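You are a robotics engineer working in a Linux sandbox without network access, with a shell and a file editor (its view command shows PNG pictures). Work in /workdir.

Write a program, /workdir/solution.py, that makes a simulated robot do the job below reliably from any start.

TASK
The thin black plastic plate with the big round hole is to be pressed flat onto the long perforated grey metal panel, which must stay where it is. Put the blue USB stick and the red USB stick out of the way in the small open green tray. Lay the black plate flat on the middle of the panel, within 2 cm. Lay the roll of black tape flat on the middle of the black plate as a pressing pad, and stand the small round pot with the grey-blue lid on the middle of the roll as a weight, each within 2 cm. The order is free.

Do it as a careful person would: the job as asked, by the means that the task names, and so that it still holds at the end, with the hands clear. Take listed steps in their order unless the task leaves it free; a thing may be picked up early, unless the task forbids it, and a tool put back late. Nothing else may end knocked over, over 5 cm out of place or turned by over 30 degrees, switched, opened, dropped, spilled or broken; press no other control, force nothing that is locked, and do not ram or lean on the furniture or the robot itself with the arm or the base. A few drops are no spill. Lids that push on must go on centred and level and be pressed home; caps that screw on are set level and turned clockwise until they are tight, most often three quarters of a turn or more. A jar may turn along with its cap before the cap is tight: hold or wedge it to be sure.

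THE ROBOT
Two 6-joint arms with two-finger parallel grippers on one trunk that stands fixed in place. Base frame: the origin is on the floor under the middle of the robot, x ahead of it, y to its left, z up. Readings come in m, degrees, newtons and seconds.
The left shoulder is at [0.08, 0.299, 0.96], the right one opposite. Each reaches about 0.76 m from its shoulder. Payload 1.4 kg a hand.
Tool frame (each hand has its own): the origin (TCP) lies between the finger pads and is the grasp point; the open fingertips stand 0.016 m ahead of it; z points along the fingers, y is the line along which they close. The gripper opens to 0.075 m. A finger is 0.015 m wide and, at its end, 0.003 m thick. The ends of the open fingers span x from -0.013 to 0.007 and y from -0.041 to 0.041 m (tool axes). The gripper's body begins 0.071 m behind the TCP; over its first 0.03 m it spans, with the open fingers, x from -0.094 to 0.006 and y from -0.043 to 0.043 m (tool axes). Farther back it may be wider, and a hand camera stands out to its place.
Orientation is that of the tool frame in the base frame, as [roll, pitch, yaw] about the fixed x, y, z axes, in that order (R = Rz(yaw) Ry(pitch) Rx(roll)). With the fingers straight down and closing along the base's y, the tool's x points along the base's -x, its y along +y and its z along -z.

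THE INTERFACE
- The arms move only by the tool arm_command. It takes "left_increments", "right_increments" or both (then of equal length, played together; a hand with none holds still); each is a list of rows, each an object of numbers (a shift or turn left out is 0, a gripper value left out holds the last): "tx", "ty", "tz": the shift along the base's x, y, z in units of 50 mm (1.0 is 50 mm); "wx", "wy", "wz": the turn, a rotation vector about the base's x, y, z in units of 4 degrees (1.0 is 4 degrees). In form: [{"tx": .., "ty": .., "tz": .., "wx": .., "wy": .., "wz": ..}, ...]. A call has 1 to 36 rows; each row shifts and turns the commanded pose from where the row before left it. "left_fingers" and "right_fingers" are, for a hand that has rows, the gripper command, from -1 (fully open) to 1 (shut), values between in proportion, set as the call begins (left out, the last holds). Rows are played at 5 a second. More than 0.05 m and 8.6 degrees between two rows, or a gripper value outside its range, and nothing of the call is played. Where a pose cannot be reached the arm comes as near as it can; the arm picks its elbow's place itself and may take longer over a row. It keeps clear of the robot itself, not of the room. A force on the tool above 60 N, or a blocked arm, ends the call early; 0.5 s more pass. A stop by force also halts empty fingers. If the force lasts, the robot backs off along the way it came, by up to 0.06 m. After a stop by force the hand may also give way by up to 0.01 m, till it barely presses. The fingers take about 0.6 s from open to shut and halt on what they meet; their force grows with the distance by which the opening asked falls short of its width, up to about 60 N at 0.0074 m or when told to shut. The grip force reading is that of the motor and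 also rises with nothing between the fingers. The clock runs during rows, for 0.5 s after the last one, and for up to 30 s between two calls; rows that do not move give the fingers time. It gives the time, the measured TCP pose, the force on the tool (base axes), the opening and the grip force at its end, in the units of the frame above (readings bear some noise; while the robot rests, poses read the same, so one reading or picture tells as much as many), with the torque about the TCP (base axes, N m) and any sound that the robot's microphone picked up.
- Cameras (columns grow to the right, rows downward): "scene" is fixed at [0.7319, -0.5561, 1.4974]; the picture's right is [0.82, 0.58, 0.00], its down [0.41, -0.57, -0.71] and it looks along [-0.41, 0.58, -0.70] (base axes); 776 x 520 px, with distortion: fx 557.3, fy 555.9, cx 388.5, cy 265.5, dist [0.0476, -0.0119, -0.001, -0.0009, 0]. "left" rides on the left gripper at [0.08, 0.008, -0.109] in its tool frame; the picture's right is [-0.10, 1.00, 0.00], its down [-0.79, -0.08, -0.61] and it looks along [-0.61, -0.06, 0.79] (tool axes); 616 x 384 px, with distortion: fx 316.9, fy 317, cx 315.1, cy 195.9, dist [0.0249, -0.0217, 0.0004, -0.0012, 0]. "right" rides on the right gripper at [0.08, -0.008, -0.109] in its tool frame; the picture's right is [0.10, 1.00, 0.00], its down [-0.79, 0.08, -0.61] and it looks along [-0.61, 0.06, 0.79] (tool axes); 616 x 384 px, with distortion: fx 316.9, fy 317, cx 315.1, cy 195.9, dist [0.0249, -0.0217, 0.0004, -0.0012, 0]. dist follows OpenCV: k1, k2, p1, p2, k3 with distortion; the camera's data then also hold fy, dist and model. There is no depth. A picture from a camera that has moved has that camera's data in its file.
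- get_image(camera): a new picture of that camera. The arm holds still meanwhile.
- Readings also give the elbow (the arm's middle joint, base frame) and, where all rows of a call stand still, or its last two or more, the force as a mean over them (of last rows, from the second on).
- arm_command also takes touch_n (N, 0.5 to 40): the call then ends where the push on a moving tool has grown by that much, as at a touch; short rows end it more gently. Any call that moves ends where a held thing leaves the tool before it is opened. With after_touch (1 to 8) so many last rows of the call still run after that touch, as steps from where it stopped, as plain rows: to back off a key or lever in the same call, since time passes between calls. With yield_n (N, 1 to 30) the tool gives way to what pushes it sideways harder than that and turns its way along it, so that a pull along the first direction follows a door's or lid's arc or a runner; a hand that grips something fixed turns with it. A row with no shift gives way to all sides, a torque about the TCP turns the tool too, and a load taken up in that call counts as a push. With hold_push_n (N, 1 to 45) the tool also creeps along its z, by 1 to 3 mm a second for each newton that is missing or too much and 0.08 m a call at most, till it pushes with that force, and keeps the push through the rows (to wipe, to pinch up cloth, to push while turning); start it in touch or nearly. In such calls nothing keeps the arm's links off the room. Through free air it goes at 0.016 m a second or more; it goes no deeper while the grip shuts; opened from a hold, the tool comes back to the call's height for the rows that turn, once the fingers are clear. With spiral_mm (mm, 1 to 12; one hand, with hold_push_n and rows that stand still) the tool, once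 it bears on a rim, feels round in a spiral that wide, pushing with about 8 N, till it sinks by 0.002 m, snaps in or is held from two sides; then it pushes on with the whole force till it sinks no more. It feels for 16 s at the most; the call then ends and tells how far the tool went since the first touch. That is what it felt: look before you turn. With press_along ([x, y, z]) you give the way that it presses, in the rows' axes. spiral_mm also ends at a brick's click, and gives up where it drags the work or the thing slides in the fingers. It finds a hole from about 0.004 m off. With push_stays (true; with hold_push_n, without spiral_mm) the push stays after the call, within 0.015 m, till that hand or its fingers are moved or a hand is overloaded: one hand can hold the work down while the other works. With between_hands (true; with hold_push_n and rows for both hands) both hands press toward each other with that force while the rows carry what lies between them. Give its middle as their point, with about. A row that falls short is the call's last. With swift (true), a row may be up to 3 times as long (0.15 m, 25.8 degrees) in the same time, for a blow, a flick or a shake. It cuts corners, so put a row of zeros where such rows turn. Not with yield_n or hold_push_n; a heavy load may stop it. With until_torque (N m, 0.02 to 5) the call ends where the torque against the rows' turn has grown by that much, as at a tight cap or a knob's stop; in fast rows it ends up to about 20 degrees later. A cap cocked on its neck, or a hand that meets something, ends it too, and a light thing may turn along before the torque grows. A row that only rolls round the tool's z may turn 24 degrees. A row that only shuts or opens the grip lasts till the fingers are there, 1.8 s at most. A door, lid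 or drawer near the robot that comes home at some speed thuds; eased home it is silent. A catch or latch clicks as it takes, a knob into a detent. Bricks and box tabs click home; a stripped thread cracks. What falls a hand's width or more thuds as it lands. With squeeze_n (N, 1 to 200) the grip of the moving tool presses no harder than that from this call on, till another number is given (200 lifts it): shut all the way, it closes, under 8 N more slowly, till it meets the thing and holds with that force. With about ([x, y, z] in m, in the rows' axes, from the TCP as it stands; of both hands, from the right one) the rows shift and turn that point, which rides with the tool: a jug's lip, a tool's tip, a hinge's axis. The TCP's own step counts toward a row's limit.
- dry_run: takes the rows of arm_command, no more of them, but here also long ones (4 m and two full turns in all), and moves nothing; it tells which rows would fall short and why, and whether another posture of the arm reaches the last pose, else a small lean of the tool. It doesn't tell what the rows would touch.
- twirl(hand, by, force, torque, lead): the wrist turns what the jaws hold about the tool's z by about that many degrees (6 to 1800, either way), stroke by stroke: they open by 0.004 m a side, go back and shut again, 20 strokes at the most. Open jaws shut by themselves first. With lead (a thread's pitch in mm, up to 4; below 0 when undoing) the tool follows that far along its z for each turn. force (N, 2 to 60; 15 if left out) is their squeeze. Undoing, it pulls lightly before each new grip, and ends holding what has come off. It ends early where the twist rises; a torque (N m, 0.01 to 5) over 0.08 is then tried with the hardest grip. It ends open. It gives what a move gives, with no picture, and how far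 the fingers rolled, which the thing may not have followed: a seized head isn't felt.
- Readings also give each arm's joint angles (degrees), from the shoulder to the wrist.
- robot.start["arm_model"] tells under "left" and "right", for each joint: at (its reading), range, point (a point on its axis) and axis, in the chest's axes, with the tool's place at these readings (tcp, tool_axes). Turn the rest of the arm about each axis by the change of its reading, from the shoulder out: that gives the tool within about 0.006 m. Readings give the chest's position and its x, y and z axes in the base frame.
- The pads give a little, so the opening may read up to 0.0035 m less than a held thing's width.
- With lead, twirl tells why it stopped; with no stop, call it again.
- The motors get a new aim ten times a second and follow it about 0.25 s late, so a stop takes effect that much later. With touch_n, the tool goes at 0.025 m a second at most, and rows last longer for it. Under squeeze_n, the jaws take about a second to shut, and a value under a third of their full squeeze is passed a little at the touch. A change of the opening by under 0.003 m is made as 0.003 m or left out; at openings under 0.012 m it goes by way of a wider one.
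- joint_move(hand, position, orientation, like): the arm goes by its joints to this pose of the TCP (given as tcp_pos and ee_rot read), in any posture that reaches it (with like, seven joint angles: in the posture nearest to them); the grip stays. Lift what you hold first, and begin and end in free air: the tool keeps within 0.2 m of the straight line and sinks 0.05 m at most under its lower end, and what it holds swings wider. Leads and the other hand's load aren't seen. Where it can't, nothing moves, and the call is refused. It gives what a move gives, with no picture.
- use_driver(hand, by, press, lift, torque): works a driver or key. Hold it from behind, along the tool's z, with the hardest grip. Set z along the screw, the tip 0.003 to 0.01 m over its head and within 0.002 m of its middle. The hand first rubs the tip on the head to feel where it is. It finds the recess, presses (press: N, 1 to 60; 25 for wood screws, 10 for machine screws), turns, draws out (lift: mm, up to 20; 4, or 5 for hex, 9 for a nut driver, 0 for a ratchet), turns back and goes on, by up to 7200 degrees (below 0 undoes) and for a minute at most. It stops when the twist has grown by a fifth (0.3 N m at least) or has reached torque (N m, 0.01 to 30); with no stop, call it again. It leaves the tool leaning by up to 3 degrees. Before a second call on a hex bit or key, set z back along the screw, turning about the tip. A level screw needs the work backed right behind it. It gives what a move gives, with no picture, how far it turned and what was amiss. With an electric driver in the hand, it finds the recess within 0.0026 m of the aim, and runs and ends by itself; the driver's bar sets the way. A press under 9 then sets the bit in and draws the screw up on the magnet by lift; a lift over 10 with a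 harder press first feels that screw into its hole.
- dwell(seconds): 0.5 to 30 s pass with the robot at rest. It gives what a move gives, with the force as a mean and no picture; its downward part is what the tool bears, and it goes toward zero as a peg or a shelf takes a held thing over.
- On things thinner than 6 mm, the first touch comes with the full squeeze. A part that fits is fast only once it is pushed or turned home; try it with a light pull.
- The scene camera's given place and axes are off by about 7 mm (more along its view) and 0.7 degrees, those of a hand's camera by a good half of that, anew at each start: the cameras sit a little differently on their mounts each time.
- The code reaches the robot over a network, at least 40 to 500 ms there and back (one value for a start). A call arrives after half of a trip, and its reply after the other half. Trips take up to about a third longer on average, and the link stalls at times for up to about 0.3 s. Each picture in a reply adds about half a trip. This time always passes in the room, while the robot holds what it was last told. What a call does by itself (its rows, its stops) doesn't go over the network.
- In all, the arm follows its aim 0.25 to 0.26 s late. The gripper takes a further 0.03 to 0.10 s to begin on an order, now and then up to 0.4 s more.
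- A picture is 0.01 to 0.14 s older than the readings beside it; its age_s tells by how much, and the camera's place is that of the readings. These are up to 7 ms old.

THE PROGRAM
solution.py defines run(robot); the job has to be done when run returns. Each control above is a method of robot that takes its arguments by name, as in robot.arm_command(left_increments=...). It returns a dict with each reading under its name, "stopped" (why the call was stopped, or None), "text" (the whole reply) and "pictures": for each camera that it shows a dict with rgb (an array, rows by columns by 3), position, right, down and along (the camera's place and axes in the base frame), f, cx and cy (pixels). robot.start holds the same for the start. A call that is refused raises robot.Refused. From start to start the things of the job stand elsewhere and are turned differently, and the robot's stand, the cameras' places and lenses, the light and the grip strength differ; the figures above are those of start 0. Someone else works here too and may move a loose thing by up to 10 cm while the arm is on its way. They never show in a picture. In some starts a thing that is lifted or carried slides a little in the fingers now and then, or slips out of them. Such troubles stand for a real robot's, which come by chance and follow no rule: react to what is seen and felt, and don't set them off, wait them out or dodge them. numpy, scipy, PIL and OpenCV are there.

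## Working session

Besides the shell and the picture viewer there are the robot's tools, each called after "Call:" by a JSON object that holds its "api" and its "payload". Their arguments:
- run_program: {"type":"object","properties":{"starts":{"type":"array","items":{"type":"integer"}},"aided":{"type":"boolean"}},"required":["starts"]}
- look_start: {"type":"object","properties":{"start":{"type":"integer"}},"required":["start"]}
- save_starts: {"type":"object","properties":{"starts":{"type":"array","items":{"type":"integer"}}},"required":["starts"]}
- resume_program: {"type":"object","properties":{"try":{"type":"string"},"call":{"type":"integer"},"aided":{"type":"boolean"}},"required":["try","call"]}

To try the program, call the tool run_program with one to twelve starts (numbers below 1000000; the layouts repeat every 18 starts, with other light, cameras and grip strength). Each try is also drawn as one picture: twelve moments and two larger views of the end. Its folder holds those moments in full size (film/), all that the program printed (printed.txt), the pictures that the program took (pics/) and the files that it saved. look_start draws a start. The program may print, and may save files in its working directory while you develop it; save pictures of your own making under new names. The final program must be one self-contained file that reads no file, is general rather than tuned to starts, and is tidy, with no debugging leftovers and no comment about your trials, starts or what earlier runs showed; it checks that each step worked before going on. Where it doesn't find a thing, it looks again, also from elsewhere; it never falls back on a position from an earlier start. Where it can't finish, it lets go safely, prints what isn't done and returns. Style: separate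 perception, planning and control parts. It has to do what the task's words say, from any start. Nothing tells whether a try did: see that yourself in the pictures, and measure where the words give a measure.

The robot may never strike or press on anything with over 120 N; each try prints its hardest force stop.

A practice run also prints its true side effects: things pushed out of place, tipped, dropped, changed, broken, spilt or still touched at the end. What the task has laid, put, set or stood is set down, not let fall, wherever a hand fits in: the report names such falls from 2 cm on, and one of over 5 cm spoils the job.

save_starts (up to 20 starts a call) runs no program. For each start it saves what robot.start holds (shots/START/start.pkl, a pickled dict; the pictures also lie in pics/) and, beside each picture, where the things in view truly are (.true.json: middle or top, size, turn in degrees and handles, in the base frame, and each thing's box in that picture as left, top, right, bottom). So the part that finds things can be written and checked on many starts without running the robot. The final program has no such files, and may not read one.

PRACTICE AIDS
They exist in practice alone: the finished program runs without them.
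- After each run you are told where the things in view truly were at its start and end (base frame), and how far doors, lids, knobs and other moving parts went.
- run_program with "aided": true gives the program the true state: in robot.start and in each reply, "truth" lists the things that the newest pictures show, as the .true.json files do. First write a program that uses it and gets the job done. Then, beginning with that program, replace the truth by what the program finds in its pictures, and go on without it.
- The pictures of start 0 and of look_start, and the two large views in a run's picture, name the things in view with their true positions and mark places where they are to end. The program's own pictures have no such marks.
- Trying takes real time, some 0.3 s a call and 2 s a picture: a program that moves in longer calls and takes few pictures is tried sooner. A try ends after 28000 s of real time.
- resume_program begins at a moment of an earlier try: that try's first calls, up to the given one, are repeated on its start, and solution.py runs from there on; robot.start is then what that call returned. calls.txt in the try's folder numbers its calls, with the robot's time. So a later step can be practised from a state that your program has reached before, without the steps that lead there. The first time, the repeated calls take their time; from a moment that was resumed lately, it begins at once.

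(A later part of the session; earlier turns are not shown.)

```bash
cd /workdir/dev; cat src/50_calib.py debug.py probe.py exp_ctl.py an_ctl.py tp.py lib.py mont.py
```

```text
# ======================================================================================
# Calibration: where the hand truly is, given what the motors read
# ======================================================================================

MOVING_JOINTS = [0, 1, 3, 4, 5, 6]


def read_pose(reading, side):
    axes = Rotation.from_euler("xyz", reading[f"{side}_ee_rot"], degrees=True).as_matrix()
    return Pose(np.array(reading[f"{side}_tcp_pos"], float), axes)


def read_joints(reading, side):
    return np.radians(reading[f"{side}_joint angles"])[MOVING_JOINTS]


@dataclass(frozen=True, eq=False)
class Posture:
    """The tool's pose with a point on each joint's axis and the axes' directions."""
    tool: Pose
    points: np.ndarray
    axes: np.ndarray

    def jacobian(self, point):
        return np.vstack([np.cross(self.axes, point - self.points).T, self.axes.T])


class ArmModel:
    """Kinematics of one arm, with errors that are fitted to sightings of the panel.

    The errors are: joint offsets (6), sag of the joints under the hand's weight (6), a shift of
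    the whole arm (3), and the camera's shift and turn on its mount (6).
    """
    USUAL = np.r_[np.zeros(6), 0, 0.015, 0.04, 0.06, 0, 0, np.zeros(9)]
    SPREAD = np.r_[[3 * DEG] * 6, [0.02] * 6, [15 * MM] * 3, [4.5 * MM] * 3, [0.5 * DEG] * 3]
    BACKLASH = 0.15 * DEG
    STRAIGHT_ELBOW = 20 * DEG

    def __init__(self, start, side):
        model = start["arm_model"][side]
        chest = Pose(np.array(start["chest position"]), nearest_rotation(np.array(start["chest axes"]).T))
        self.side = side
        self.home = np.radians(model["at"])[MOVING_JOINTS]
        self.limits = np.radians(model["range"])[MOVING_JOINTS]
        self.limits[2, 0] = max(self.limits[2, 0], self.STRAIGHT_ELBOW)
        self.points = chest.to_world(np.array(model["point"])[MOVING_JOINTS])
        axes = np.array(model["axis"])[MOVING_JOINTS] @ chest.R.T
        self.axes = axes / np.linalg.norm(axes, axis=1, keepdims=True)
        self.tool = chest @ Pose(np.array(model["tcp"]), nearest_rotation(np.array(model["tool_axes"]).T))
        self.lens_view = View.of(start["pictures"][side])
        self.given_mount = read_pose(start, side).inverse() @ self.lens_view.pose
        self.errors = self.USUAL.copy()
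        self.sightings = []
        self.fingertips = None

    def nominal(self, joints):
        """The posture that the robot reads at these joint angles."""
        R, t, points, axes = np.eye(3), np.zeros(3), [], []
        for point, axis, angle in zip(self.points, self.axes, joints - self.home):
            points.append(R @ point + t)
            axes.append(R @ axis)
            R = R @ rotation(axis * angle)
            t = points[-1] - R @ point
        return Posture(Pose(t, R) @ self.tool, np.array(points), np.array(axes))

    def true(self, joints, errors=None):
        """The posture that the arm truly has at these joint readings."""
        errors = self.errors if errors is None else errors
        read = self.nominal(joints)
        arm = read.points[5] - read.points
        lever = arm[:, 0] * read.axes[:, 1] - arm[:, 1] * read.axes[:, 0]
        bent = self.nominal(joints + errors[:6] + errors[6:12] * lever)
        return Posture(bent.tool.shifted(errors[12:15]), bent.points + errors[12:15], bent.axes)

    def mount(self, errors=None):
        """The camera's pose in the tool frame."""
        return self.given_mount.stepped((self.errors if errors is None else errors)[15:])

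    def expected_fingertips(self, errors=None):
        return self.lens_view.seen_from(self.mount(errors)).project(finger_apexes(FULL_OPENING))

    def joints_of(self, reading):
        """The joint readings, sharpened with the finer reading of the tool's position."""
        joints = read_joints(reading, self.side)
        posture = self.nominal(joints)
        weights = np.repeat([1.0, 0.1], 3)
        jacobian = posture.jacobian(posture.tool.p) * weights[:, None]
        step = posture.tool.step_to(read_pose(reading, self.side)) * weights
        return joints + np.linalg.solve(jacobian.T @ jacobian + 0.01 * np.eye(6), jacobian.T @ step)

    def solve(self, tool, seed=None, margin=0.0):
        """Joint readings that truly put the tool at a pose, or None if it is out of reach."""
        joints = self.home if seed is None else seed
        weights = np.repeat([1.0, 0.2], 3)
        previous = np.inf
        for _ in range(30):
            posture = self.true(joints)
            miss = posture.tool.step_to(tool) * weights
            size = np.linalg.norm(miss)
            if size < 0.1 * MM:
                return joints
            if abs(previous - size) < 0.01 * size:
                return None
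            jacobian = posture.jacobian(posture.tool.p) * weights[:, None]
            step = np.linalg.solve(jacobian.T @ jacobian + 1e-5 * np.eye(6), jacobian.T @ miss)
            joints = np.clip(joints + step * min(1.0, 0.5 / np.abs(step).max()),
                             self.limits[:, 0] + margin, self.limits[:, 1] - margin)
            previous = size
        return None

    def wrist(self, tool):
        """For a tool pose: the wrist's distance from the shoulder, its roll, and its motor's far end."""
        base = self.points[0] + self.errors[12:15]
        centre = tool.to_world(WRIST)
        outward = (centre - base) * [1, 1, 0]
        outward /= np.linalg.norm(outward)
        across = np.array([-outward[1], outward[0], 0.0])
        link = tool.R[:, 2] - across * (across @ tool.R[:, 2])
        link /= np.linalg.norm(link)
        axis = UP * (link @ outward) - outward * link[2]
        shoulder = base + outward * np.linalg.norm((self.points[1] - self.points[0])[:2])
        shoulder[2] += self.points[1, 2] - self.points[0, 2]
        motor = centre + WRIST_MOTOR_REACH * axis + WRIST_MOTOR_RADIUS * np.array([link, across, -across])
        roll = np.arccos(np.clip(-axis @ tool.R[:, 0], -1, 1))
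        return np.linalg.norm(centre - WRIST_LINK * link - shoulder), roll, motor

    def add_sighting(self, joints, sighting):
        slack = self.nominal(joints).jacobian(sighting.camera.p) * self.BACKLASH
        weight = np.linalg.inv(np.linalg.cholesky(sighting.covariance + slack @ slack.T))
        self.sightings.append((joints, sighting.camera, weight))

    def misfits(self, errors):
        """How far each sighting is from the model, in standard deviations."""
        mount = self.mount(errors)
        return [weight @ camera.step_to(self.true(joints, errors).tool @ mount)
                for joints, camera, weight in self.sightings]

    def fit(self):
        """Fits the errors to the sightings and to the fingertips' places in the picture."""
        def residuals(scaled):
            errors = self.USUAL + scaled * self.SPREAD
            parts = [scaled, *self.misfits(errors)]
            if self.fingertips is not None:
                parts.append((self.expected_fingertips(errors) - self.fingertips).ravel() / 0.6)
            return np.concatenate(parts)

        start = (self.errors - self.USUAL) / self.SPREAD
        self.errors = self.USUAL + least_squares(residuals, start, loss="soft_l1", f_scale=2.5).x * self.SPREAD


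# ---------------- development logging ----------------
import time as _time, pickle as _pickle
np.set_printoptions(precision=1,suppress=True,linewidth=200)
_S=dict(robot=None,job=None,truth={},n=0,clock=0,views=[])
_NAMES={'black fan cover':'plate','keyboard backing plate':'panel','insulating tape':'tape','thermal paste pot':'pot','green sorting tray':'tray','paste pot lid':'lid'}
def _log(*a): print(f"[{_S['n']:3d} {_S['clock']:5.0f}s]",*a)
def _take(r):
    if 'clock' in r: _S['clock']=r['clock']
    for t in r.get('truth',[]) or []:
        if 'centre' in t: _S['truth'].setdefault('all',[]); 
    if r.get('truth'): _S['last_truth']=[t for t in r['truth'] if 'centre' in t]
class _Proxy:
    def __init__(s,r): s._r=r; s.start=r.start; s.Refused=r.Refused; _take(r.start)
    def __getattr__(s,k):
        f=getattr(s._r,k)
        def g(**kw):
            r=f(**kw); _S['n']+=1; _take(r); _S['last']=r
            if k=='arm_command':
                extra=[l for l in r['text'].split('\n') if any(w in l.lower() for w in ('sound','short','heard','thud','click'))]
                if extra or r['stopped']: _log('   TEXT',r['stopped'],extra)
            return r
        return g
def _wrap(cls,name,after=None,before=None):
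    f=getattr(cls,name)
    def g(self,*a,**k):
        if before: before(self,*a,**k)
        r=f(self,*a,**k)
        if after: after(self,r,*a,**k)
        return r
    setattr(cls,name,g)
def _p(pose): return f"({pose.p[0]*1000:.1f},{pose.p[1]*1000:.1f},{pose.p[2]*1000:.1f} {pose.yaw/DEG:.0f})"
def _true(kind):
    T=_S.get('last_truth'); b=_S['job'].bench
    if not T or 'panel0' not in _S: return None
    name={'red USB stick':'usb stick','blue USB stick':'usb stick','green tray':'green sorting tray','black plate':'black fan cover','tape roll':'insulating tape','pot':'thermal paste pot'}[kind.name]
    return [(_S['to_mine']@Pose.level(t['centre'],t.get('yaw',0)*DEG),t.get('tilt',0)) for t in T if t['name']==name]
def _grounded(self,r,finder,kind,found):
    T=_true(kind); e=''
    if T:
        t,tilt=min(T,key=lambda t:t[0].distance_to(r.pose)); e=f"err {(r.pose.p-t.p)[:2]*1000} yaw {turn_between(r.pose.yaw,t.yaw,kind.symmetry)/DEG:.0f} tilt {tilt}"
    if r.score>0.4 or _S.get('confirm'): _log(f"    {'confirm' if _S.get('confirm') else 'search'} {kind.name} {_p(r.pose)} col {r.colour:.2f} edge {r.edges:.2f} vis {r.visible:.2f}",e)
_wrap(Spotter,'grounded',_grounded)
_wrap(Spotter,'confirm',lambda *a:_S.update(confirm=False),lambda *a:_S.update(confirm=True))
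def _panel(self,r):
    _log('panel',_p(r))
    for t in self.robot.start.get('truth',[]):
        if t['name']=='keyboard backing plate' and 'centre' in t:
            _S['panel0']=Pose.level([*t['centre'][:2],t['foot_top_z'][1]],t['yaw']*DEG); _S['to_mine']=r@_S['panel0'].inverse(); _log('true panel',_p(_S['panel0'])); break
_wrap(Job,'find_panel',_panel)
_wrap(PanelFinder,'sight',lambda s,r,v,p,rough: r is None and _log('    no sighting'))
_wrap(PanelFinder,'refine',lambda s,r,v,f,t,ri,sp: len(ri)==1 and _log(f'    panel score {r[0]:.2f}',_p(r[1])))
_wrap(Job,'calibrate',lambda s,r,arm:_log('calibrated',arm.side,len(r),'misfit',np.linalg.norm(arm.model.misfits(arm.model.errors),axis=1),'tips',arm.model.fingertips is not None and (arm.model.fingertips-arm.model.expected_fingertips()).ravel(),'off',arm.model.errors[:6]/DEG,arm.model.errors[12:18]*1000,arm.table_colour))
_wrap(Job,'choose_grasp',lambda s,r,k:_log('GRASP',k.name,r[0].side,f"yaw {(r[1].yaw+s.bench.poses[k].yaw)/DEG:.0f} pitch {r[1].pitch/DEG:.0f}",_p(s.bench.poses[k])))
_wrap(Job,'choose_release',lambda s,r,arm:_log('  release',_p(r[0]),f"pitch {np.arccos(-r[1].R[2,2])/DEG:.0f} gap {1000*s.bench.gap(r[0].to_world(arm.held.kind.corners),arm.held.kind):.0f}"))
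_wrap(Arm,'touch_down',lambda s,r,t,d:_log('  touch',r,'miss',(s.tool.p-t.p)*1000,f'over {s.overdrive*1000:.1f}',_S['last'].get(s.side+'_ft_force')))
_wrap(Arm,'grip',lambda s,r,q:_log(f'  grip {s.opening*1000:.1f}',_S['last'].get(s.side+'_grip_force'),f"tip z {1000*(s.tool.to_world(hand_points(s.opening))[:,2].min()-_S['job'].bench.table):.1f}"))
_wrap(Job,'locate',None,lambda s,k:_log('LOCATE',k.name))
_wrap(Job,'review',None,lambda s:_log('REVIEW'))
_wrap(Job,'let_go',None,lambda s,arm:_log(f'  let go, opening {arm.opening*1000:.1f}'))
_wrap(Job,'__init__',lambda s,r,robot:_S.update(job=s))
def _keep(s,r):
    _S['views'].append((_S['n'],s.side,replace(r,rgb=None,free=np.packbits(r.free>0.5)),dict(_S['job'].bench.poses) if _S['job'].bench else {},_S['job'].bench and _S['job'].bench.panel))
_wrap(Arm,'view',_keep)
_run=run
def run(robot):
    t=_time.process_time()
    try: _run(_Proxy(robot))
    finally:
        _log(f'cpu {_time.process_time()-t:.0f}s')
        _pickle.dump([(n,side,(v.lens,v.distortion,v.pose.p,v.pose.R,v.free,v.table),{k.name:(p.p,p.R) for k,p in P.items()},pan and (pan.p,pan.R)) for n,side,v,P,pan in _S['views']],open('views.pkl','wb'))

# ---- stage probe ----
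def _probe(arm,label):
    kind=_S.get('kind')
    if kind is None: return
    v=arm.view_of(*arm.snapshot()); T=_true(kind)
    if not T: _log('   PROBE',label,'not seen'); return
    t,tilt=min(T,key=lambda t:t[0].distance_to(arm.tool)); tool=arm.tool
    fw=np.array([-tool.R[1,1],tool.R[0,1],0])*-1; fw/=np.linalg.norm(fw); sd=np.cross(UP,fw); A=np.array([fw,sd,UP])
    e=''
    P=_true(PLATE)
    _log('   PROBE',f'{label:12s}','thing',_p(t),'tilt',tilt,'thing-pad (fw,side,up)',A@(t.p-tool.to_world(PAD_END))*1000,'tool',tool.p*1000,'plate',P and _p(P[0][0]))
_wrap(Job,'pick_up',None,lambda s,k:_S.update(kind=k))
_wrap(Arm,'grip',lambda s,r,q:_probe(s,'gripped'),lambda s,q:_probe(s,'before grip'))
_wrap(Arm,'touch_down',lambda s,r,t,d:s.held and _probe(s,'touched'),lambda s,t,d:_probe(s,'before touch'))
_wrap(Job,'carry',lambda s,r,arm,*a,**k:_probe(arm,'carried'))
_wrap(Arm,'set_opening',lambda s,r,o:_S.get('letting') and _probe(s,'opened'))
_wrap(Job,'let_go',lambda s,r,arm:(_probe(arm,'retreated'),_S.update(letting=False)),lambda s,arm:_S.update(letting=True))
Bench.TOLERANCE=0.02
Job.review=lambda s:None

import pickle
def run(robot):
    arm=Arm(robot,'left'); m=arm.model; L=[]; cmd=[m.nominal(arm.joints).tool]
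    z0=[t for t in robot.start['truth'] if t['name']=='keyboard backing plate'][0]['foot_top_z'][0]
    def go(label,*poses):
        rows=[]
        for p in poses:
            st=cmd[0].step_to(p); n=int(np.ceil(max(np.linalg.norm(st[:3])/0.025,np.linalg.norm(st[3:])/(5*DEG),1))); c0=cmd[0]
            for k in range(1,n+1):
                nx=c0.stepped(st*k/n); rows.append(dict(zip(Arm.ROW_KEYS,(cmd[0].step_to(nx)/Arm.ROW_UNITS).tolist()))); cmd[0]=nx
        r=robot.arm_command(left_increments=rows+[{}]); arm.note(r)
        L.append((label,cmd[0].p,cmd[0].R,arm.joints,r['left_ft_force'],r['left_ft_torque'],r['stopped'],r['text']))
    for (x,y,yaw,pitch,contact) in ((0.40,0.30,0,15,1),(0.555,0.30,-90,30,1),(0.57,0.30,0,35,1),(0.66,0.32,0,35,0)):
        R=tool_axes(yaw*DEG,pitch*DEG); at=lambda h:Pose(np.array([x,y,z0+0.016+h]),R)
        base=0.0 if contact else 0.07
        go('travel',at(base+0.12))
        for h in np.arange(0.108,0.035,-0.012): go('coarse',at(base+h))
        h=0.036; zs=[]
        for k in range(26):
            h-=0.002; go('fine',at(base+h)); zs.append(m.nominal(arm.joints).tool.p[2])
            if len(zs)>6 and zs[-6]-zs[-1]<0.002 or (not contact and k>9): break
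        for k in range(12): h+=0.002; go('up',at(base+h))
        go('travel',at(base+0.12))
    pickle.dump(L,open('ctl.pkl','wb')); print(L[20][-1])
from sol import *
import lib,pickle,glob,sys
np.set_printoptions(precision=2,suppress=True,linewidth=190,formatter={'float':lambda x:f'{x:5.2f}'})
s=int(sys.argv[1]); f=sorted(glob.glob(f'/workdir/runs/*_start{s}/ctl.pkl'))[-1]; L=pickle.load(open(f,'rb'))
m=ArmModel(lib.start(s),'left'); m.errors[:]=0; prev=None
for i,(label,p,R,q,F,T,stop,text) in enumerate(L):
    qc=m.solve(Pose(p,R),q); t=m.nominal(q).tool
    if int(sys.argv[2])<=i<int(sys.argv[3]): print(f'{i:3d} {label[:4]:4s} d',' '.join(f'{v:5.1f}' for v in (t.p-prev)*1000) if prev is not None else '','cmd-meas',' '.join(f'{v:5.1f}' for v in (p-t.p)*1000),'dq',(qc-q)/DEG if qc is not None else None,'F',F,stop or '')
    prev=t.p
from sol import *
import lib,time,sys
np.set_printoptions(precision=0,suppress=True,linewidth=190)
KK=dict(red=RED_STICK,blue=BLUE_STICK,tray=TRAY,plate=PLATE,tape=TAPE,pot=POT)
def bench_of(s):
    T=lib.truth(s%18); T2=lib.truth(s%18+18); dz=T['panel']['centre'][2]-T2['panel']['centre'][2]
    for k in T2: T.setdefault(k,T2[k])
    if 'tray' not in T: T['tray']=dict(centre=[0.6,0.42,0],yaw=20)
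    p=T['panel']; b=Bench(Pose.level([*p['centre'][:2],p['foot_top_z'][1]],p['yaw']*DEG))
    for k,K in KK.items():
        c=np.array(T[k]['centre'],float); c[2]=b.support(K,c); b.record(K,Pose.level(c,T[k].get('yaw',0)*DEG if K.symmetry else 0))
    return b
def carton_gap(b,m,tool,op):
    _,_,motor=m.wrist(tool); P=b.panel.to_local(np.vstack([tool.to_world(hand_points(op)),motor]))
    return 1000*np.maximum.reduce([P[:,1]+0.15,P[:,0]-0.04,P[:,2]-0.185]).min()
def heading(t): return np.arctan2(-t.R[0,1],t.R[1,1])/DEG
if __name__=='__main__':
  for s in range(int(sys.argv[1]),18,2):
    st=lib.start(s); M={h:ArmModel(st,h) for h in ('left','right')}; b=bench_of(s); out=[]
    nv=[len(Planner(b,m).viewpoints(b.panel.p,(0.36,0.3,0.24))) for m in M.values()]
    while b.unplaced():
        K=b.next_to_move(); t0=time.time(); m=M['right' if K in (TAPE,POT) else 'left']; pl=Planner(b,m); g,c=pl.grasp(K)
        if g is None: out.append(f'{K.name} FAILED'); b.poses[K]=b.goals(K)[0][1]; continue
        c2,goal,tool=next(pl.releases(g,b.goals(K))); pick=b.poses[K]@g.tool
        h=b.carry_height(K,b.poses[K],goal); ok=joint_path(m,m.solve(pick),[pick.raised(h-b.poses[K].p[2]),tool.raised(h-goal.p[2]),tool],0.025) is not None
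        out.append(f"{K.name[:5]} c{c-c2:.1f}+{c2:.1f} y{heading(pick):.0f}>{heading(tool):.0f} p{g.pitch/DEG:.0f}>{np.arccos(-tool.R[2,2])/DEG:.0f} cg{min(carton_gap(b,m,pick,0.04),carton_gap(b,m,tool,0.04)):.0f}"+(f" gap{1000*b.gap(tool.to_world(hand_points(0.0255)),K):.0f}/{1000*b.gap(goal.to_world(K.corners),K):.0f}" if K in STICKS else '')+('' if ok else ' NOPATH')+f' {time.time()-t0:.0f}s')
        b.poses[K]=goal
    print(s,nv,' | '.join(out),flush=True)
import numpy as np, cv2, pickle, json
from scipy.spatial.transform import Rotation as Rot
class Cam:
    def __init__(s,p):
        s.rgb=p['rgb']; s.C=np.array(p['position'],float)
        R=np.stack([p['right'],p['down'],p['along']],1); u,_,v=np.linalg.svd(R); s.R=u@v
        s.K=np.array([[p['f'],0,p['cx']],[0,p['fy'],p['cy']],[0,0,1.]]); s.d=np.array(p['dist'],float)
    def proj(s,P):
        q=(np.asarray(P,float)-s.C)@s.R; z=np.maximum(q[...,2],1e-3); x=q[...,0]/z; y=q[...,1]/z
        r2=np.minimum(x*x+y*y,2.0); k1,k2,p1,p2,k3=s.d; g=1+k1*r2+k2*r2*r2
        return np.stack([s.K[0,0]*(x*g+2*p1*x*y+p2*(r2+2*x*x))+s.K[0,2],s.K[1,1]*(y*g+p1*(r2+2*y*y)+2*p2*x*y)+s.K[1,2]],-1)
    def rays(s,uv):
        n=cv2.undistortPoints(np.asarray(uv,float).reshape(-1,1,2),s.K,s.d).reshape(-1,2)
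        return np.c_[n,np.ones(len(n))]@s.R.T
    def plane(s,uv,z):
        r=s.rays(uv); return s.C+r*((z-s.C[2])/r[:,2])[:,None]
    def rect(s,c,yaw,z,hw,hh,res):
        a=np.radians(yaw); u=np.array([np.cos(a),np.sin(a),0]); v=np.array([-np.sin(a),np.cos(a),0])
        X,Y=np.meshgrid(np.arange(-hw,hw,res),np.arange(-hh,hh,res))
        P=np.array([c[0],c[1],z])+X[...,None]*u+Y[...,None]*v
        m=s.proj(P).astype(np.float32)
        return cv2.remap(s.rgb,m[...,0],m[...,1],cv2.INTER_CUBIC)
def save(n,im): cv2.imwrite(n,im[...,::-1] if im.ndim==3 else im)
def start(s): return pickle.load(open(f'/workdir/shots/{s}/start.pkl','rb'))
def truth(s):
    T={}
    for c in ['scene','left','right']:
        for x in json.load(open(f'/workdir/shots/{s}/pics/000_{c}.true.json'))['things']:
            if 'centre' in x: T.setdefault((x['name'],tuple(x['centre'])),x)
    o={}
    for (n,c),x in T.items():
        if n=='usb stick': n='blue' if x['tilt']>5 else 'red'
        o[{'black fan cover':'plate','keyboard backing plate':'panel','insulating tape':'tape','thermal paste pot':'pot','green sorting tray':'tray'}.get(n,n)]=x
    return o
def grid(ims,n):
    ims=list(ims)
    while len(ims)%n: ims.append(np.zeros_like(ims[0]))
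    return np.vstack([np.hstack(ims[i:i+n]) for i in range(0,len(ims),n)])
import sys,cv2,numpy as np,glob,lib
d=glob.glob(f'/workdir/runs/{sys.argv[1]}*')[0]; ims=[]
for n in sys.argv[3:]:
    f=glob.glob(f'{d}/pics/{int(n):03d}_*.png')[0]; im=cv2.imread(f)[...,::-1]
    im=(255*(cv2.resize(im,(616,384))/255)**0.7).astype(np.uint8); cv2.putText(im,n,(4,18),0,0.6,(255,255,0),2); ims.append(im)
lib.save('/tmp/a.png',lib.grid(ims,int(sys.argv[2])))
```

```bash
cd /workdir/dev; python3 an_ctl.py 0 88 170 | cut -c1-150
```

```text
 88 up   d  -0.1  -0.0   0.1 cmd-meas  -3.0   0.2   5.0 dq [-0.19 -0.78  0.47  0.89 -0.41 -0.28] F [0.7, -0.6, 0.3] 
 89 up   d  -4.4  -0.6   0.3 cmd-meas   1.3   0.8   6.7 dq [-0.21 -0.97  0.39  0.12 -0.40 -0.30] F [1.2, -0.7, -1.9] 
 90 trav d  -1.8   0.3 106.4 cmd-meas   3.1   0.5  10.3 dq [-0.16 -1.02 -0.38  0.17 -0.39 -0.30] F [0.8, -0.2, -1.5] 
 91 trav d  18.0   1.8   4.0 cmd-meas   0.1  -1.3   6.3 dq [ 0.25 -1.08  0.64 -0.41  0.39  0.29] F [0.4, 0.6, -1.5] 
 92 coar d   2.6  -0.5  -1.6 cmd-meas  -2.5  -0.8  -4.1 dq [ 0.20 -0.01  0.94 -0.72  0.41  0.31] F [1.4, 0.6, 1.3] 
 93 coar d   1.0  -0.2  -7.9 cmd-meas  -3.5  -0.6  -8.2 dq [ 0.18  0.42  1.09 -0.92  0.42  0.30] F [0.3, 0.5, 2.5] 
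 94 coar d  -1.2   0.3 -13.2 cmd-meas  -2.3  -0.9  -7.0 dq [ 0.21  0.46  0.84 -0.95  0.41  0.31] F [-0.1, 0.5, 1.2] 
 95 coar d   0.8   0.0 -12.8 cmd-meas  -3.1  -0.9  -6.2 dq [ 0.21  0.26  0.99 -0.91  0.41  0.31] F [0.9, 0.3, 1.1] 
 96 coar d   0.0  -0.1 -11.3 cmd-meas  -3.2  -0.8  -6.9 dq [ 0.20  0.41  0.92 -0.94  0.41  0.31] F [-0.3, 0.9, 1.6] 
 97 coar d   1.4  -0.5 -11.5 cmd-meas  -4.5  -0.3  -7.4 dq [ 0.14  0.30  1.25 -1.10  0.41  0.28] F [0.6, 0.4, 1.7] 
 98 coar d  -0.7   0.4 -12.6 cmd-meas  -3.8  -0.7  -6.8 dq [ 0.18  0.35  1.07 -1.07  0.41  0.30] F [-1.6, 0.8, 1.4] 
 99 fine d   0.3   0.2  -1.9 cmd-meas  -4.2  -0.9  -6.9 dq [ 0.21  0.33  1.09 -1.01  0.41  0.31] F [0.2, 1.0, 1.5] 
100 fine d  -0.0  -0.3  -1.7 cmd-meas  -4.1  -0.6  -7.2 dq [ 0.17  0.41  1.00 -0.94  0.41  0.30] F [1.1, 0.7, 0.9] 
101 fine d   0.3  -0.0  -1.6 cmd-meas  -4.4  -0.6  -7.6 dq [ 0.17  0.46  0.99 -0.91  0.41  0.30] F [0.8, -0.3, 2.0] 
102 fine d   0.1  -0.1  -1.3 cmd-meas  -4.5  -0.5  -8.3 dq [ 0.17  0.56  1.01 -1.03  0.41  0.29] F [1.2, -0.3, 2.2] 
103 fine d  -0.5   0.3  -2.6 cmd-meas  -4.0  -0.8  -7.7 dq [ 0.20  0.51  0.98 -1.05  0.41  0.31] F [-0.2, 0.2, 3.1] 
104 fine d  -0.2  -0.2  -2.6 cmd-meas  -3.8  -0.6  -7.1 dq [ 0.17  0.43  1.01 -1.09  0.41  0.30] F [1.1, 0.7, 1.7] 
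105 fine d   0.1  -0.1  -1.8 cmd-meas  -3.9  -0.5  -7.3 dq [ 0.16  0.46  1.02 -1.12  0.41  0.29] F [0.1, -0.1, 2.3] 
106 fine d  -0.0   0.1  -1.7 cmd-meas  -3.9  -0.6  -7.6 dq [ 0.17  0.54  0.90 -1.00  0.41  0.30] F [0.5, 0.1, 1.7] 
107 fine d   0.3  -0.1  -1.9 cmd-meas  -4.2  -0.5  -7.7 dq [ 0.16  0.54  0.90 -0.92  0.41  0.29] F [-0.2, 0.1, 1.2] 
108 fine d  -0.2  -0.2  -2.6 cmd-meas  -4.0  -0.3  -7.2 dq [ 0.14  0.47  0.94 -1.00  0.41  0.28] F [-0.3, 0.1, 1.6] 
109 fine d   0.3   0.3  -1.2 cmd-meas  -4.3  -0.6  -8.0 dq [ 0.17  0.58  0.92 -1.01  0.39  0.26] F [0.5, 0.5, 1.9] 
110 fine d  -0.2   0.1  -3.0 cmd-meas  -4.2  -0.7  -6.9 dq [ 0.20  0.42  0.96 -0.96  0.44  0.26] F [-0.5, 0.2, 2.2] 
111 fine d  -0.7  -0.2  -2.8 cmd-meas  -3.4  -0.5  -6.1 dq [ 0.18  0.38  0.91 -1.04  0.44  0.26] F [-0.7, 0.5, 1.1] 
112 fine d   0.6  -0.1  -1.3 cmd-meas  -4.0  -0.4  -6.8 dq [ 0.17  0.45  0.90 -0.94  0.43  0.20] F [0.0, -0.4, 2.0] 
113 fine d  -0.3  -0.2  -1.7 cmd-meas  -3.8  -0.2  -7.1 dq [ 0.14  0.50  0.94 -1.13  0.43  0.24] F [-0.8, 0.7, 2.1] 
114 fine d   0.6  -0.1  -1.7 cmd-meas  -4.3  -0.1  -7.5 dq [ 0.12  0.51  0.95 -1.02  0.39  0.22] F [0.3, 0.1, 1.3] 
115 fine d   0.1   0.2  -2.1 cmd-meas  -4.4  -0.3  -7.3 dq [ 0.14  0.48  0.98 -1.02  0.39  0.23] F [1.0, 0.4, 1.5] 
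116 fine d  -0.1   0.1  -1.4 cmd-meas  -4.3  -0.4  -7.9 dq [ 0.17  0.60  0.94 -1.12  0.44  0.25] F [-0.3, 0.1, 1.8] 
117 fine d  -0.7   0.3  -3.7 cmd-meas  -3.6  -0.7  -6.3 dq [ 0.20  0.37  1.03 -1.24  0.44  0.27] F [-2.7, -0.7, 2.1] 
118 fine d   0.1  -0.3  -1.8 cmd-meas  -3.7  -0.4  -6.4 dq [ 0.17  0.42  0.94 -1.11  0.44  0.25] F [-0.2, 0.5, 1.8] 
119 fine d  -0.2  -0.1  -2.6 cmd-meas  -3.5  -0.3  -5.8 dq [ 0.14  0.33  1.01 -1.21  0.39  0.24] F [-2.5, 0.9, 2.8] 
120 fine d   0.6  -0.1  -0.2 cmd-meas  -4.1  -0.2  -7.7 dq [ 0.13  0.59  0.88 -1.09  0.39  0.23] F [-1.6, 0.3, 2.3] 
121 fine d  -0.3   0.0  -1.7 cmd-meas  -3.8  -0.2  -7.9 dq [ 0.13  0.68  0.87 -1.26  0.39  0.23] F [-1.3, 1.3, 3.1] 
122 fine d  -0.1  -0.1  -0.3 cmd-meas  -3.7  -0.1  -9.6 dq [ 0.12  0.95  0.86 -1.56  0.39  0.23] F [-5.4, -1.0, 5.0] 
123 fine d   0.1   0.2  -0.0 cmd-meas  -3.8  -0.3 -11.6 dq [ 0.14  1.25  0.80 -1.74  0.39  0.24] F [-4.3, -0.8, 5.0] 
124 fine d  -0.0   0.0  -0.1 cmd-meas  -3.8  -0.3 -13.5 dq [ 0.14  1.55  0.78 -2.01  0.39  0.24] F [-3.5, 0.2, 5.6] 
125 up   d   0.0  -0.0   0.1 cmd-meas  -3.8  -0.3 -11.6 dq [ 0.14  1.25  0.80 -1.74  0.39  0.24] F [-3.7, 0.5, 4.9] 
126 up   d   0.0  -0.0   0.1 cmd-meas  -3.9  -0.3  -9.7 dq [ 0.14  0.96  0.82 -1.47  0.39  0.24] F [-2.8, 0.4, 5.2] 
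127 up   d   0.0   0.0   0.0 cmd-meas  -3.9  -0.3  -7.7 dq [ 0.14  0.63  0.87 -1.19  0.39  0.23] F [-2.4, 0.4, 4.6] 
128 up   d   0.1   0.0   0.2 cmd-meas  -3.9  -0.3  -5.9 dq [ 0.14  0.36  0.89 -0.91  0.39  0.23] F [-1.9, 0.3, 2.3] 
129 up   d  -0.0   0.0   0.0 cmd-meas  -3.9  -0.3  -3.9 dq [ 0.14  0.05  0.93 -0.68  0.39  0.23] F [-0.9, -0.1, 2.3] 
130 up   d  -0.0  -0.0   0.2 cmd-meas  -3.9  -0.3  -2.2 dq [ 0.14 -0.20  0.91 -0.40  0.39  0.23] F [0.6, 0.2, 2.2] 
131 up   d   0.0  -0.0   0.1 cmd-meas  -3.9  -0.3  -0.3 dq [ 0.14 -0.48  0.92 -0.11  0.39  0.23] F [1.1, 0.4, 0.5] 
132 up   d  -0.1   0.1   0.2 cmd-meas  -3.9  -0.4   1.6 dq [ 0.13 -0.74  0.90  0.16  0.33  0.23] F [5.3, -0.3, -1.4] 
133 up   d  -0.5  -0.3  -0.1 cmd-meas  -3.4  -0.1   3.6 dq [ 0.09 -1.00  0.85  0.38  0.29  0.21] F [0.4, -0.2, -1.8] 
134 up   d  -1.7   0.1   0.6 cmd-meas  -1.7  -0.2   5.1 dq [ 0.11 -1.05  0.70  0.25  0.33  0.23] F [4.3, 1.1, -2.2] 
135 up   d  -1.5   0.2   0.7 cmd-meas  -0.2  -0.4   6.4 dq [ 0.13 -1.14  0.67  0.01  0.33  0.24] F [3.0, -0.2, -1.8] 
136 up   d  -0.3   0.1   1.8 cmd-meas   0.1  -0.5   6.6 dq [ 0.14 -1.16  0.69 -0.09  0.33  0.24] F [2.0, 0.5, -1.9] 
137 trav d  -3.4   0.2 109.6 cmd-meas   3.6  -0.7   9.0 dq [ 0.17 -0.71 -0.58  0.26  0.33  0.21] F [0.6, 0.1, -2.0] 
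138 trav d  96.0  20.4  90.0 cmd-meas  -2.4  -1.1 -11.0 dq [ 0.02 -1.14  4.37 -1.97 -0.35 -0.33] F [0.9, 0.0, 2.6] 
139 coar d  -5.1  -1.7 -38.6 cmd-meas   2.7   0.6  15.6 dq [-0.12 -2.19  1.46 -1.31 -0.32 -0.23] F [4.0, -0.2, -1.1] 
140 coar d   2.1  -0.0  -5.2 cmd-meas   0.5   0.6   8.8 dq [-0.12 -1.60  1.50 -0.98 -0.29 -0.20] F [-4.4, -0.5, -1.1] 
141 coar d  -0.2  -0.0 -11.0 cmd-meas   0.8   0.6   7.8 dq [-0.12 -1.49  1.48 -1.05 -0.29 -0.20] F [-1.5, -0.9, -0.4] 
142 coar d   0.8   0.1  -9.2 cmd-meas  -0.0   0.5   5.0 dq [-0.11 -1.49  2.04 -1.40 -0.28 -0.20] F [6.9, 0.1, 1.8] 
143 coar d   0.6   0.1  -9.6 cmd-meas  -0.6   0.4   2.6 dq [-0.11 -1.30  2.13 -1.45 -0.28 -0.15] F [4.2, -0.9, 0.8] 
144 coar d   0.2  -0.2 -10.0 cmd-meas  -0.8   0.6   0.6 dq [-0.13 -0.87  1.67 -1.15 -0.33 -0.21] F [5.2, 0.2, 1.6] 
145 coar d   0.2  -0.1  -8.3 cmd-meas  -1.0   0.7  -3.1 dq [-0.14 -0.41  1.53 -1.23 -0.32 -0.22] F [2.8, -0.2, 1.2] 
146 fine d   0.1  -0.2  -0.9 cmd-meas  -1.1   0.9  -4.2 dq [-0.16 -0.31  1.56 -1.29 -0.32 -0.23] F [3.3, -0.7, 1.3] 
147 fine d   0.8   0.1  -0.2 cmd-meas  -1.9   0.8  -6.0 dq [-0.15 -0.23  1.74 -1.32 -0.32 -0.23] F [2.9, -0.1, 0.6] 
148 fine d   0.1   0.2  -1.1 cmd-meas  -2.1   0.6  -6.9 dq [-0.14 -0.14  1.74 -1.34 -0.31 -0.17] F [1.5, 0.2, 1.8] 
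149 fine d  -0.7  -0.1  -2.9 cmd-meas  -1.3   0.7  -6.0 dq [-0.14 -0.02  1.34 -1.17 -0.32 -0.22] F [1.9, -0.7, 1.6] 
150 fine d   0.5   0.4  -0.3 cmd-meas  -1.8   0.3  -7.7 dq [-0.11  0.10  1.45 -1.22 -0.31 -0.16] F [0.7, -1.5, 0.5] 
151 fine d   0.9  -0.1   0.1 cmd-meas  -2.7   0.4  -9.8 dq [-0.12  0.19  1.67 -1.33 -0.31 -0.17] F [-0.1, 0.0, 1.1] 
152 fine d   0.4   0.1  -1.5 cmd-meas  -3.1   0.3 -10.3 dq [-0.11  0.33  1.45 -1.07 -0.31 -0.16] F [0.8, 1.3, 1.8] 
153 fine d   0.1   0.0  -1.7 cmd-meas  -3.2   0.3 -10.6 dq [-0.11  0.29  1.59 -1.19 -0.31 -0.16] F [0.4, 0.0, 2.1] 
154 fine d   0.2  -0.1  -2.6 cmd-meas  -3.4   0.4 -10.0 dq [-0.12  0.16  1.72 -1.23 -0.31 -0.17] F [0.8, 0.0, 1.2] 
155 fine d  -0.3   0.1  -2.3 cmd-meas  -3.2   0.3  -9.7 dq [-0.11  0.13  1.74 -1.32 -0.31 -0.16] F [1.9, -0.4, 1.5] 
156 fine d   0.5   0.0  -1.2 cmd-meas  -3.7   0.3 -10.5 dq [-0.11  0.11  1.96 -1.44 -0.31 -0.16] F [0.3, 0.7, 2.0] 
157 up   d   0.0   0.2   0.1 cmd-meas  -3.7   0.1  -8.6 dq [-0.10 -0.01  1.74 -1.10 -0.31 -0.16] F [1.0, -0.8, 0.5] 
158 up   d  -1.2   0.2  -1.6 cmd-meas  -2.4  -0.1  -5.0 dq [-0.07 -0.13  1.25 -0.75 -0.31 -0.14] F [-2.9, -0.7, 1.4] 
159 up   d   0.0   0.0   0.1 cmd-meas  -2.4  -0.1  -3.1 dq [-0.07 -0.26  1.08 -0.48 -0.31 -0.14] F [-5.8, -0.7, 0.2] 
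160 up   d  -0.9  -0.5  -0.1 cmd-meas  -1.5   0.4  -1.0 dq [-0.12 -0.36  0.89 -0.45 -0.31 -0.16] F [-6.2, -0.2, -0.8] 
161 up   d  -0.4  -0.0  -0.0 cmd-meas  -1.1   0.4   1.0 dq [-0.12 -0.44  0.63 -0.19 -0.31 -0.16] F [-2.2, -0.6, -0.8] 
162 up   d  -0.4   0.2   0.7 cmd-meas  -0.7   0.2   2.2 dq [-0.10 -0.61  0.74 -0.33 -0.32 -0.15] F [-5.6, -0.3, -1.1] 
163 up   d  -0.4  -0.1   0.7 cmd-meas  -0.3   0.3   3.6 dq [-0.11 -0.69  0.63 -0.25 -0.32 -0.15] F [-4.7, -1.3, -1.1] 
164 up   d  -0.6  -0.0   0.1 cmd-meas   0.3   0.3   5.5 dq [-0.09 -0.79  0.47 -0.15 -0.27 -0.14] F [-3.2, -0.6, -1.3] 
165 up   d   1.0  -0.1   3.6 cmd-meas  -0.8   0.4   3.9 dq [-0.12 -0.95  1.08 -0.50 -0.32 -0.16] F [-3.5, -0.1, -0.5] 
166 up   d  -0.7   0.3  -0.2 cmd-meas  -0.0   0.1   6.1 dq [-0.08 -1.03  0.80 -0.33 -0.27 -0.14] F [-3.2, -0.6, -2.1] 
167 up   d  -0.1   0.2   1.5 cmd-meas   0.1  -0.1   6.6 dq [-0.06 -1.13  0.92 -0.43 -0.27 -0.13] F [-3.0, 0.0, -1.3] 
168 up   d   0.1  -0.4   1.8 cmd-meas  -0.0   0.3   6.8 dq [-0.09 -1.23  1.10 -0.54 -0.28 -0.19] F [-6.2, -0.8, -1.6] 
169 trav d   3.4   1.8  94.3 cmd-meas  -3.5  -1.5  -5.5 dq [ 0.06 -1.27  3.41 -1.09 -0.31 -0.23] F [0.1, 1.7, 0.0] 
```

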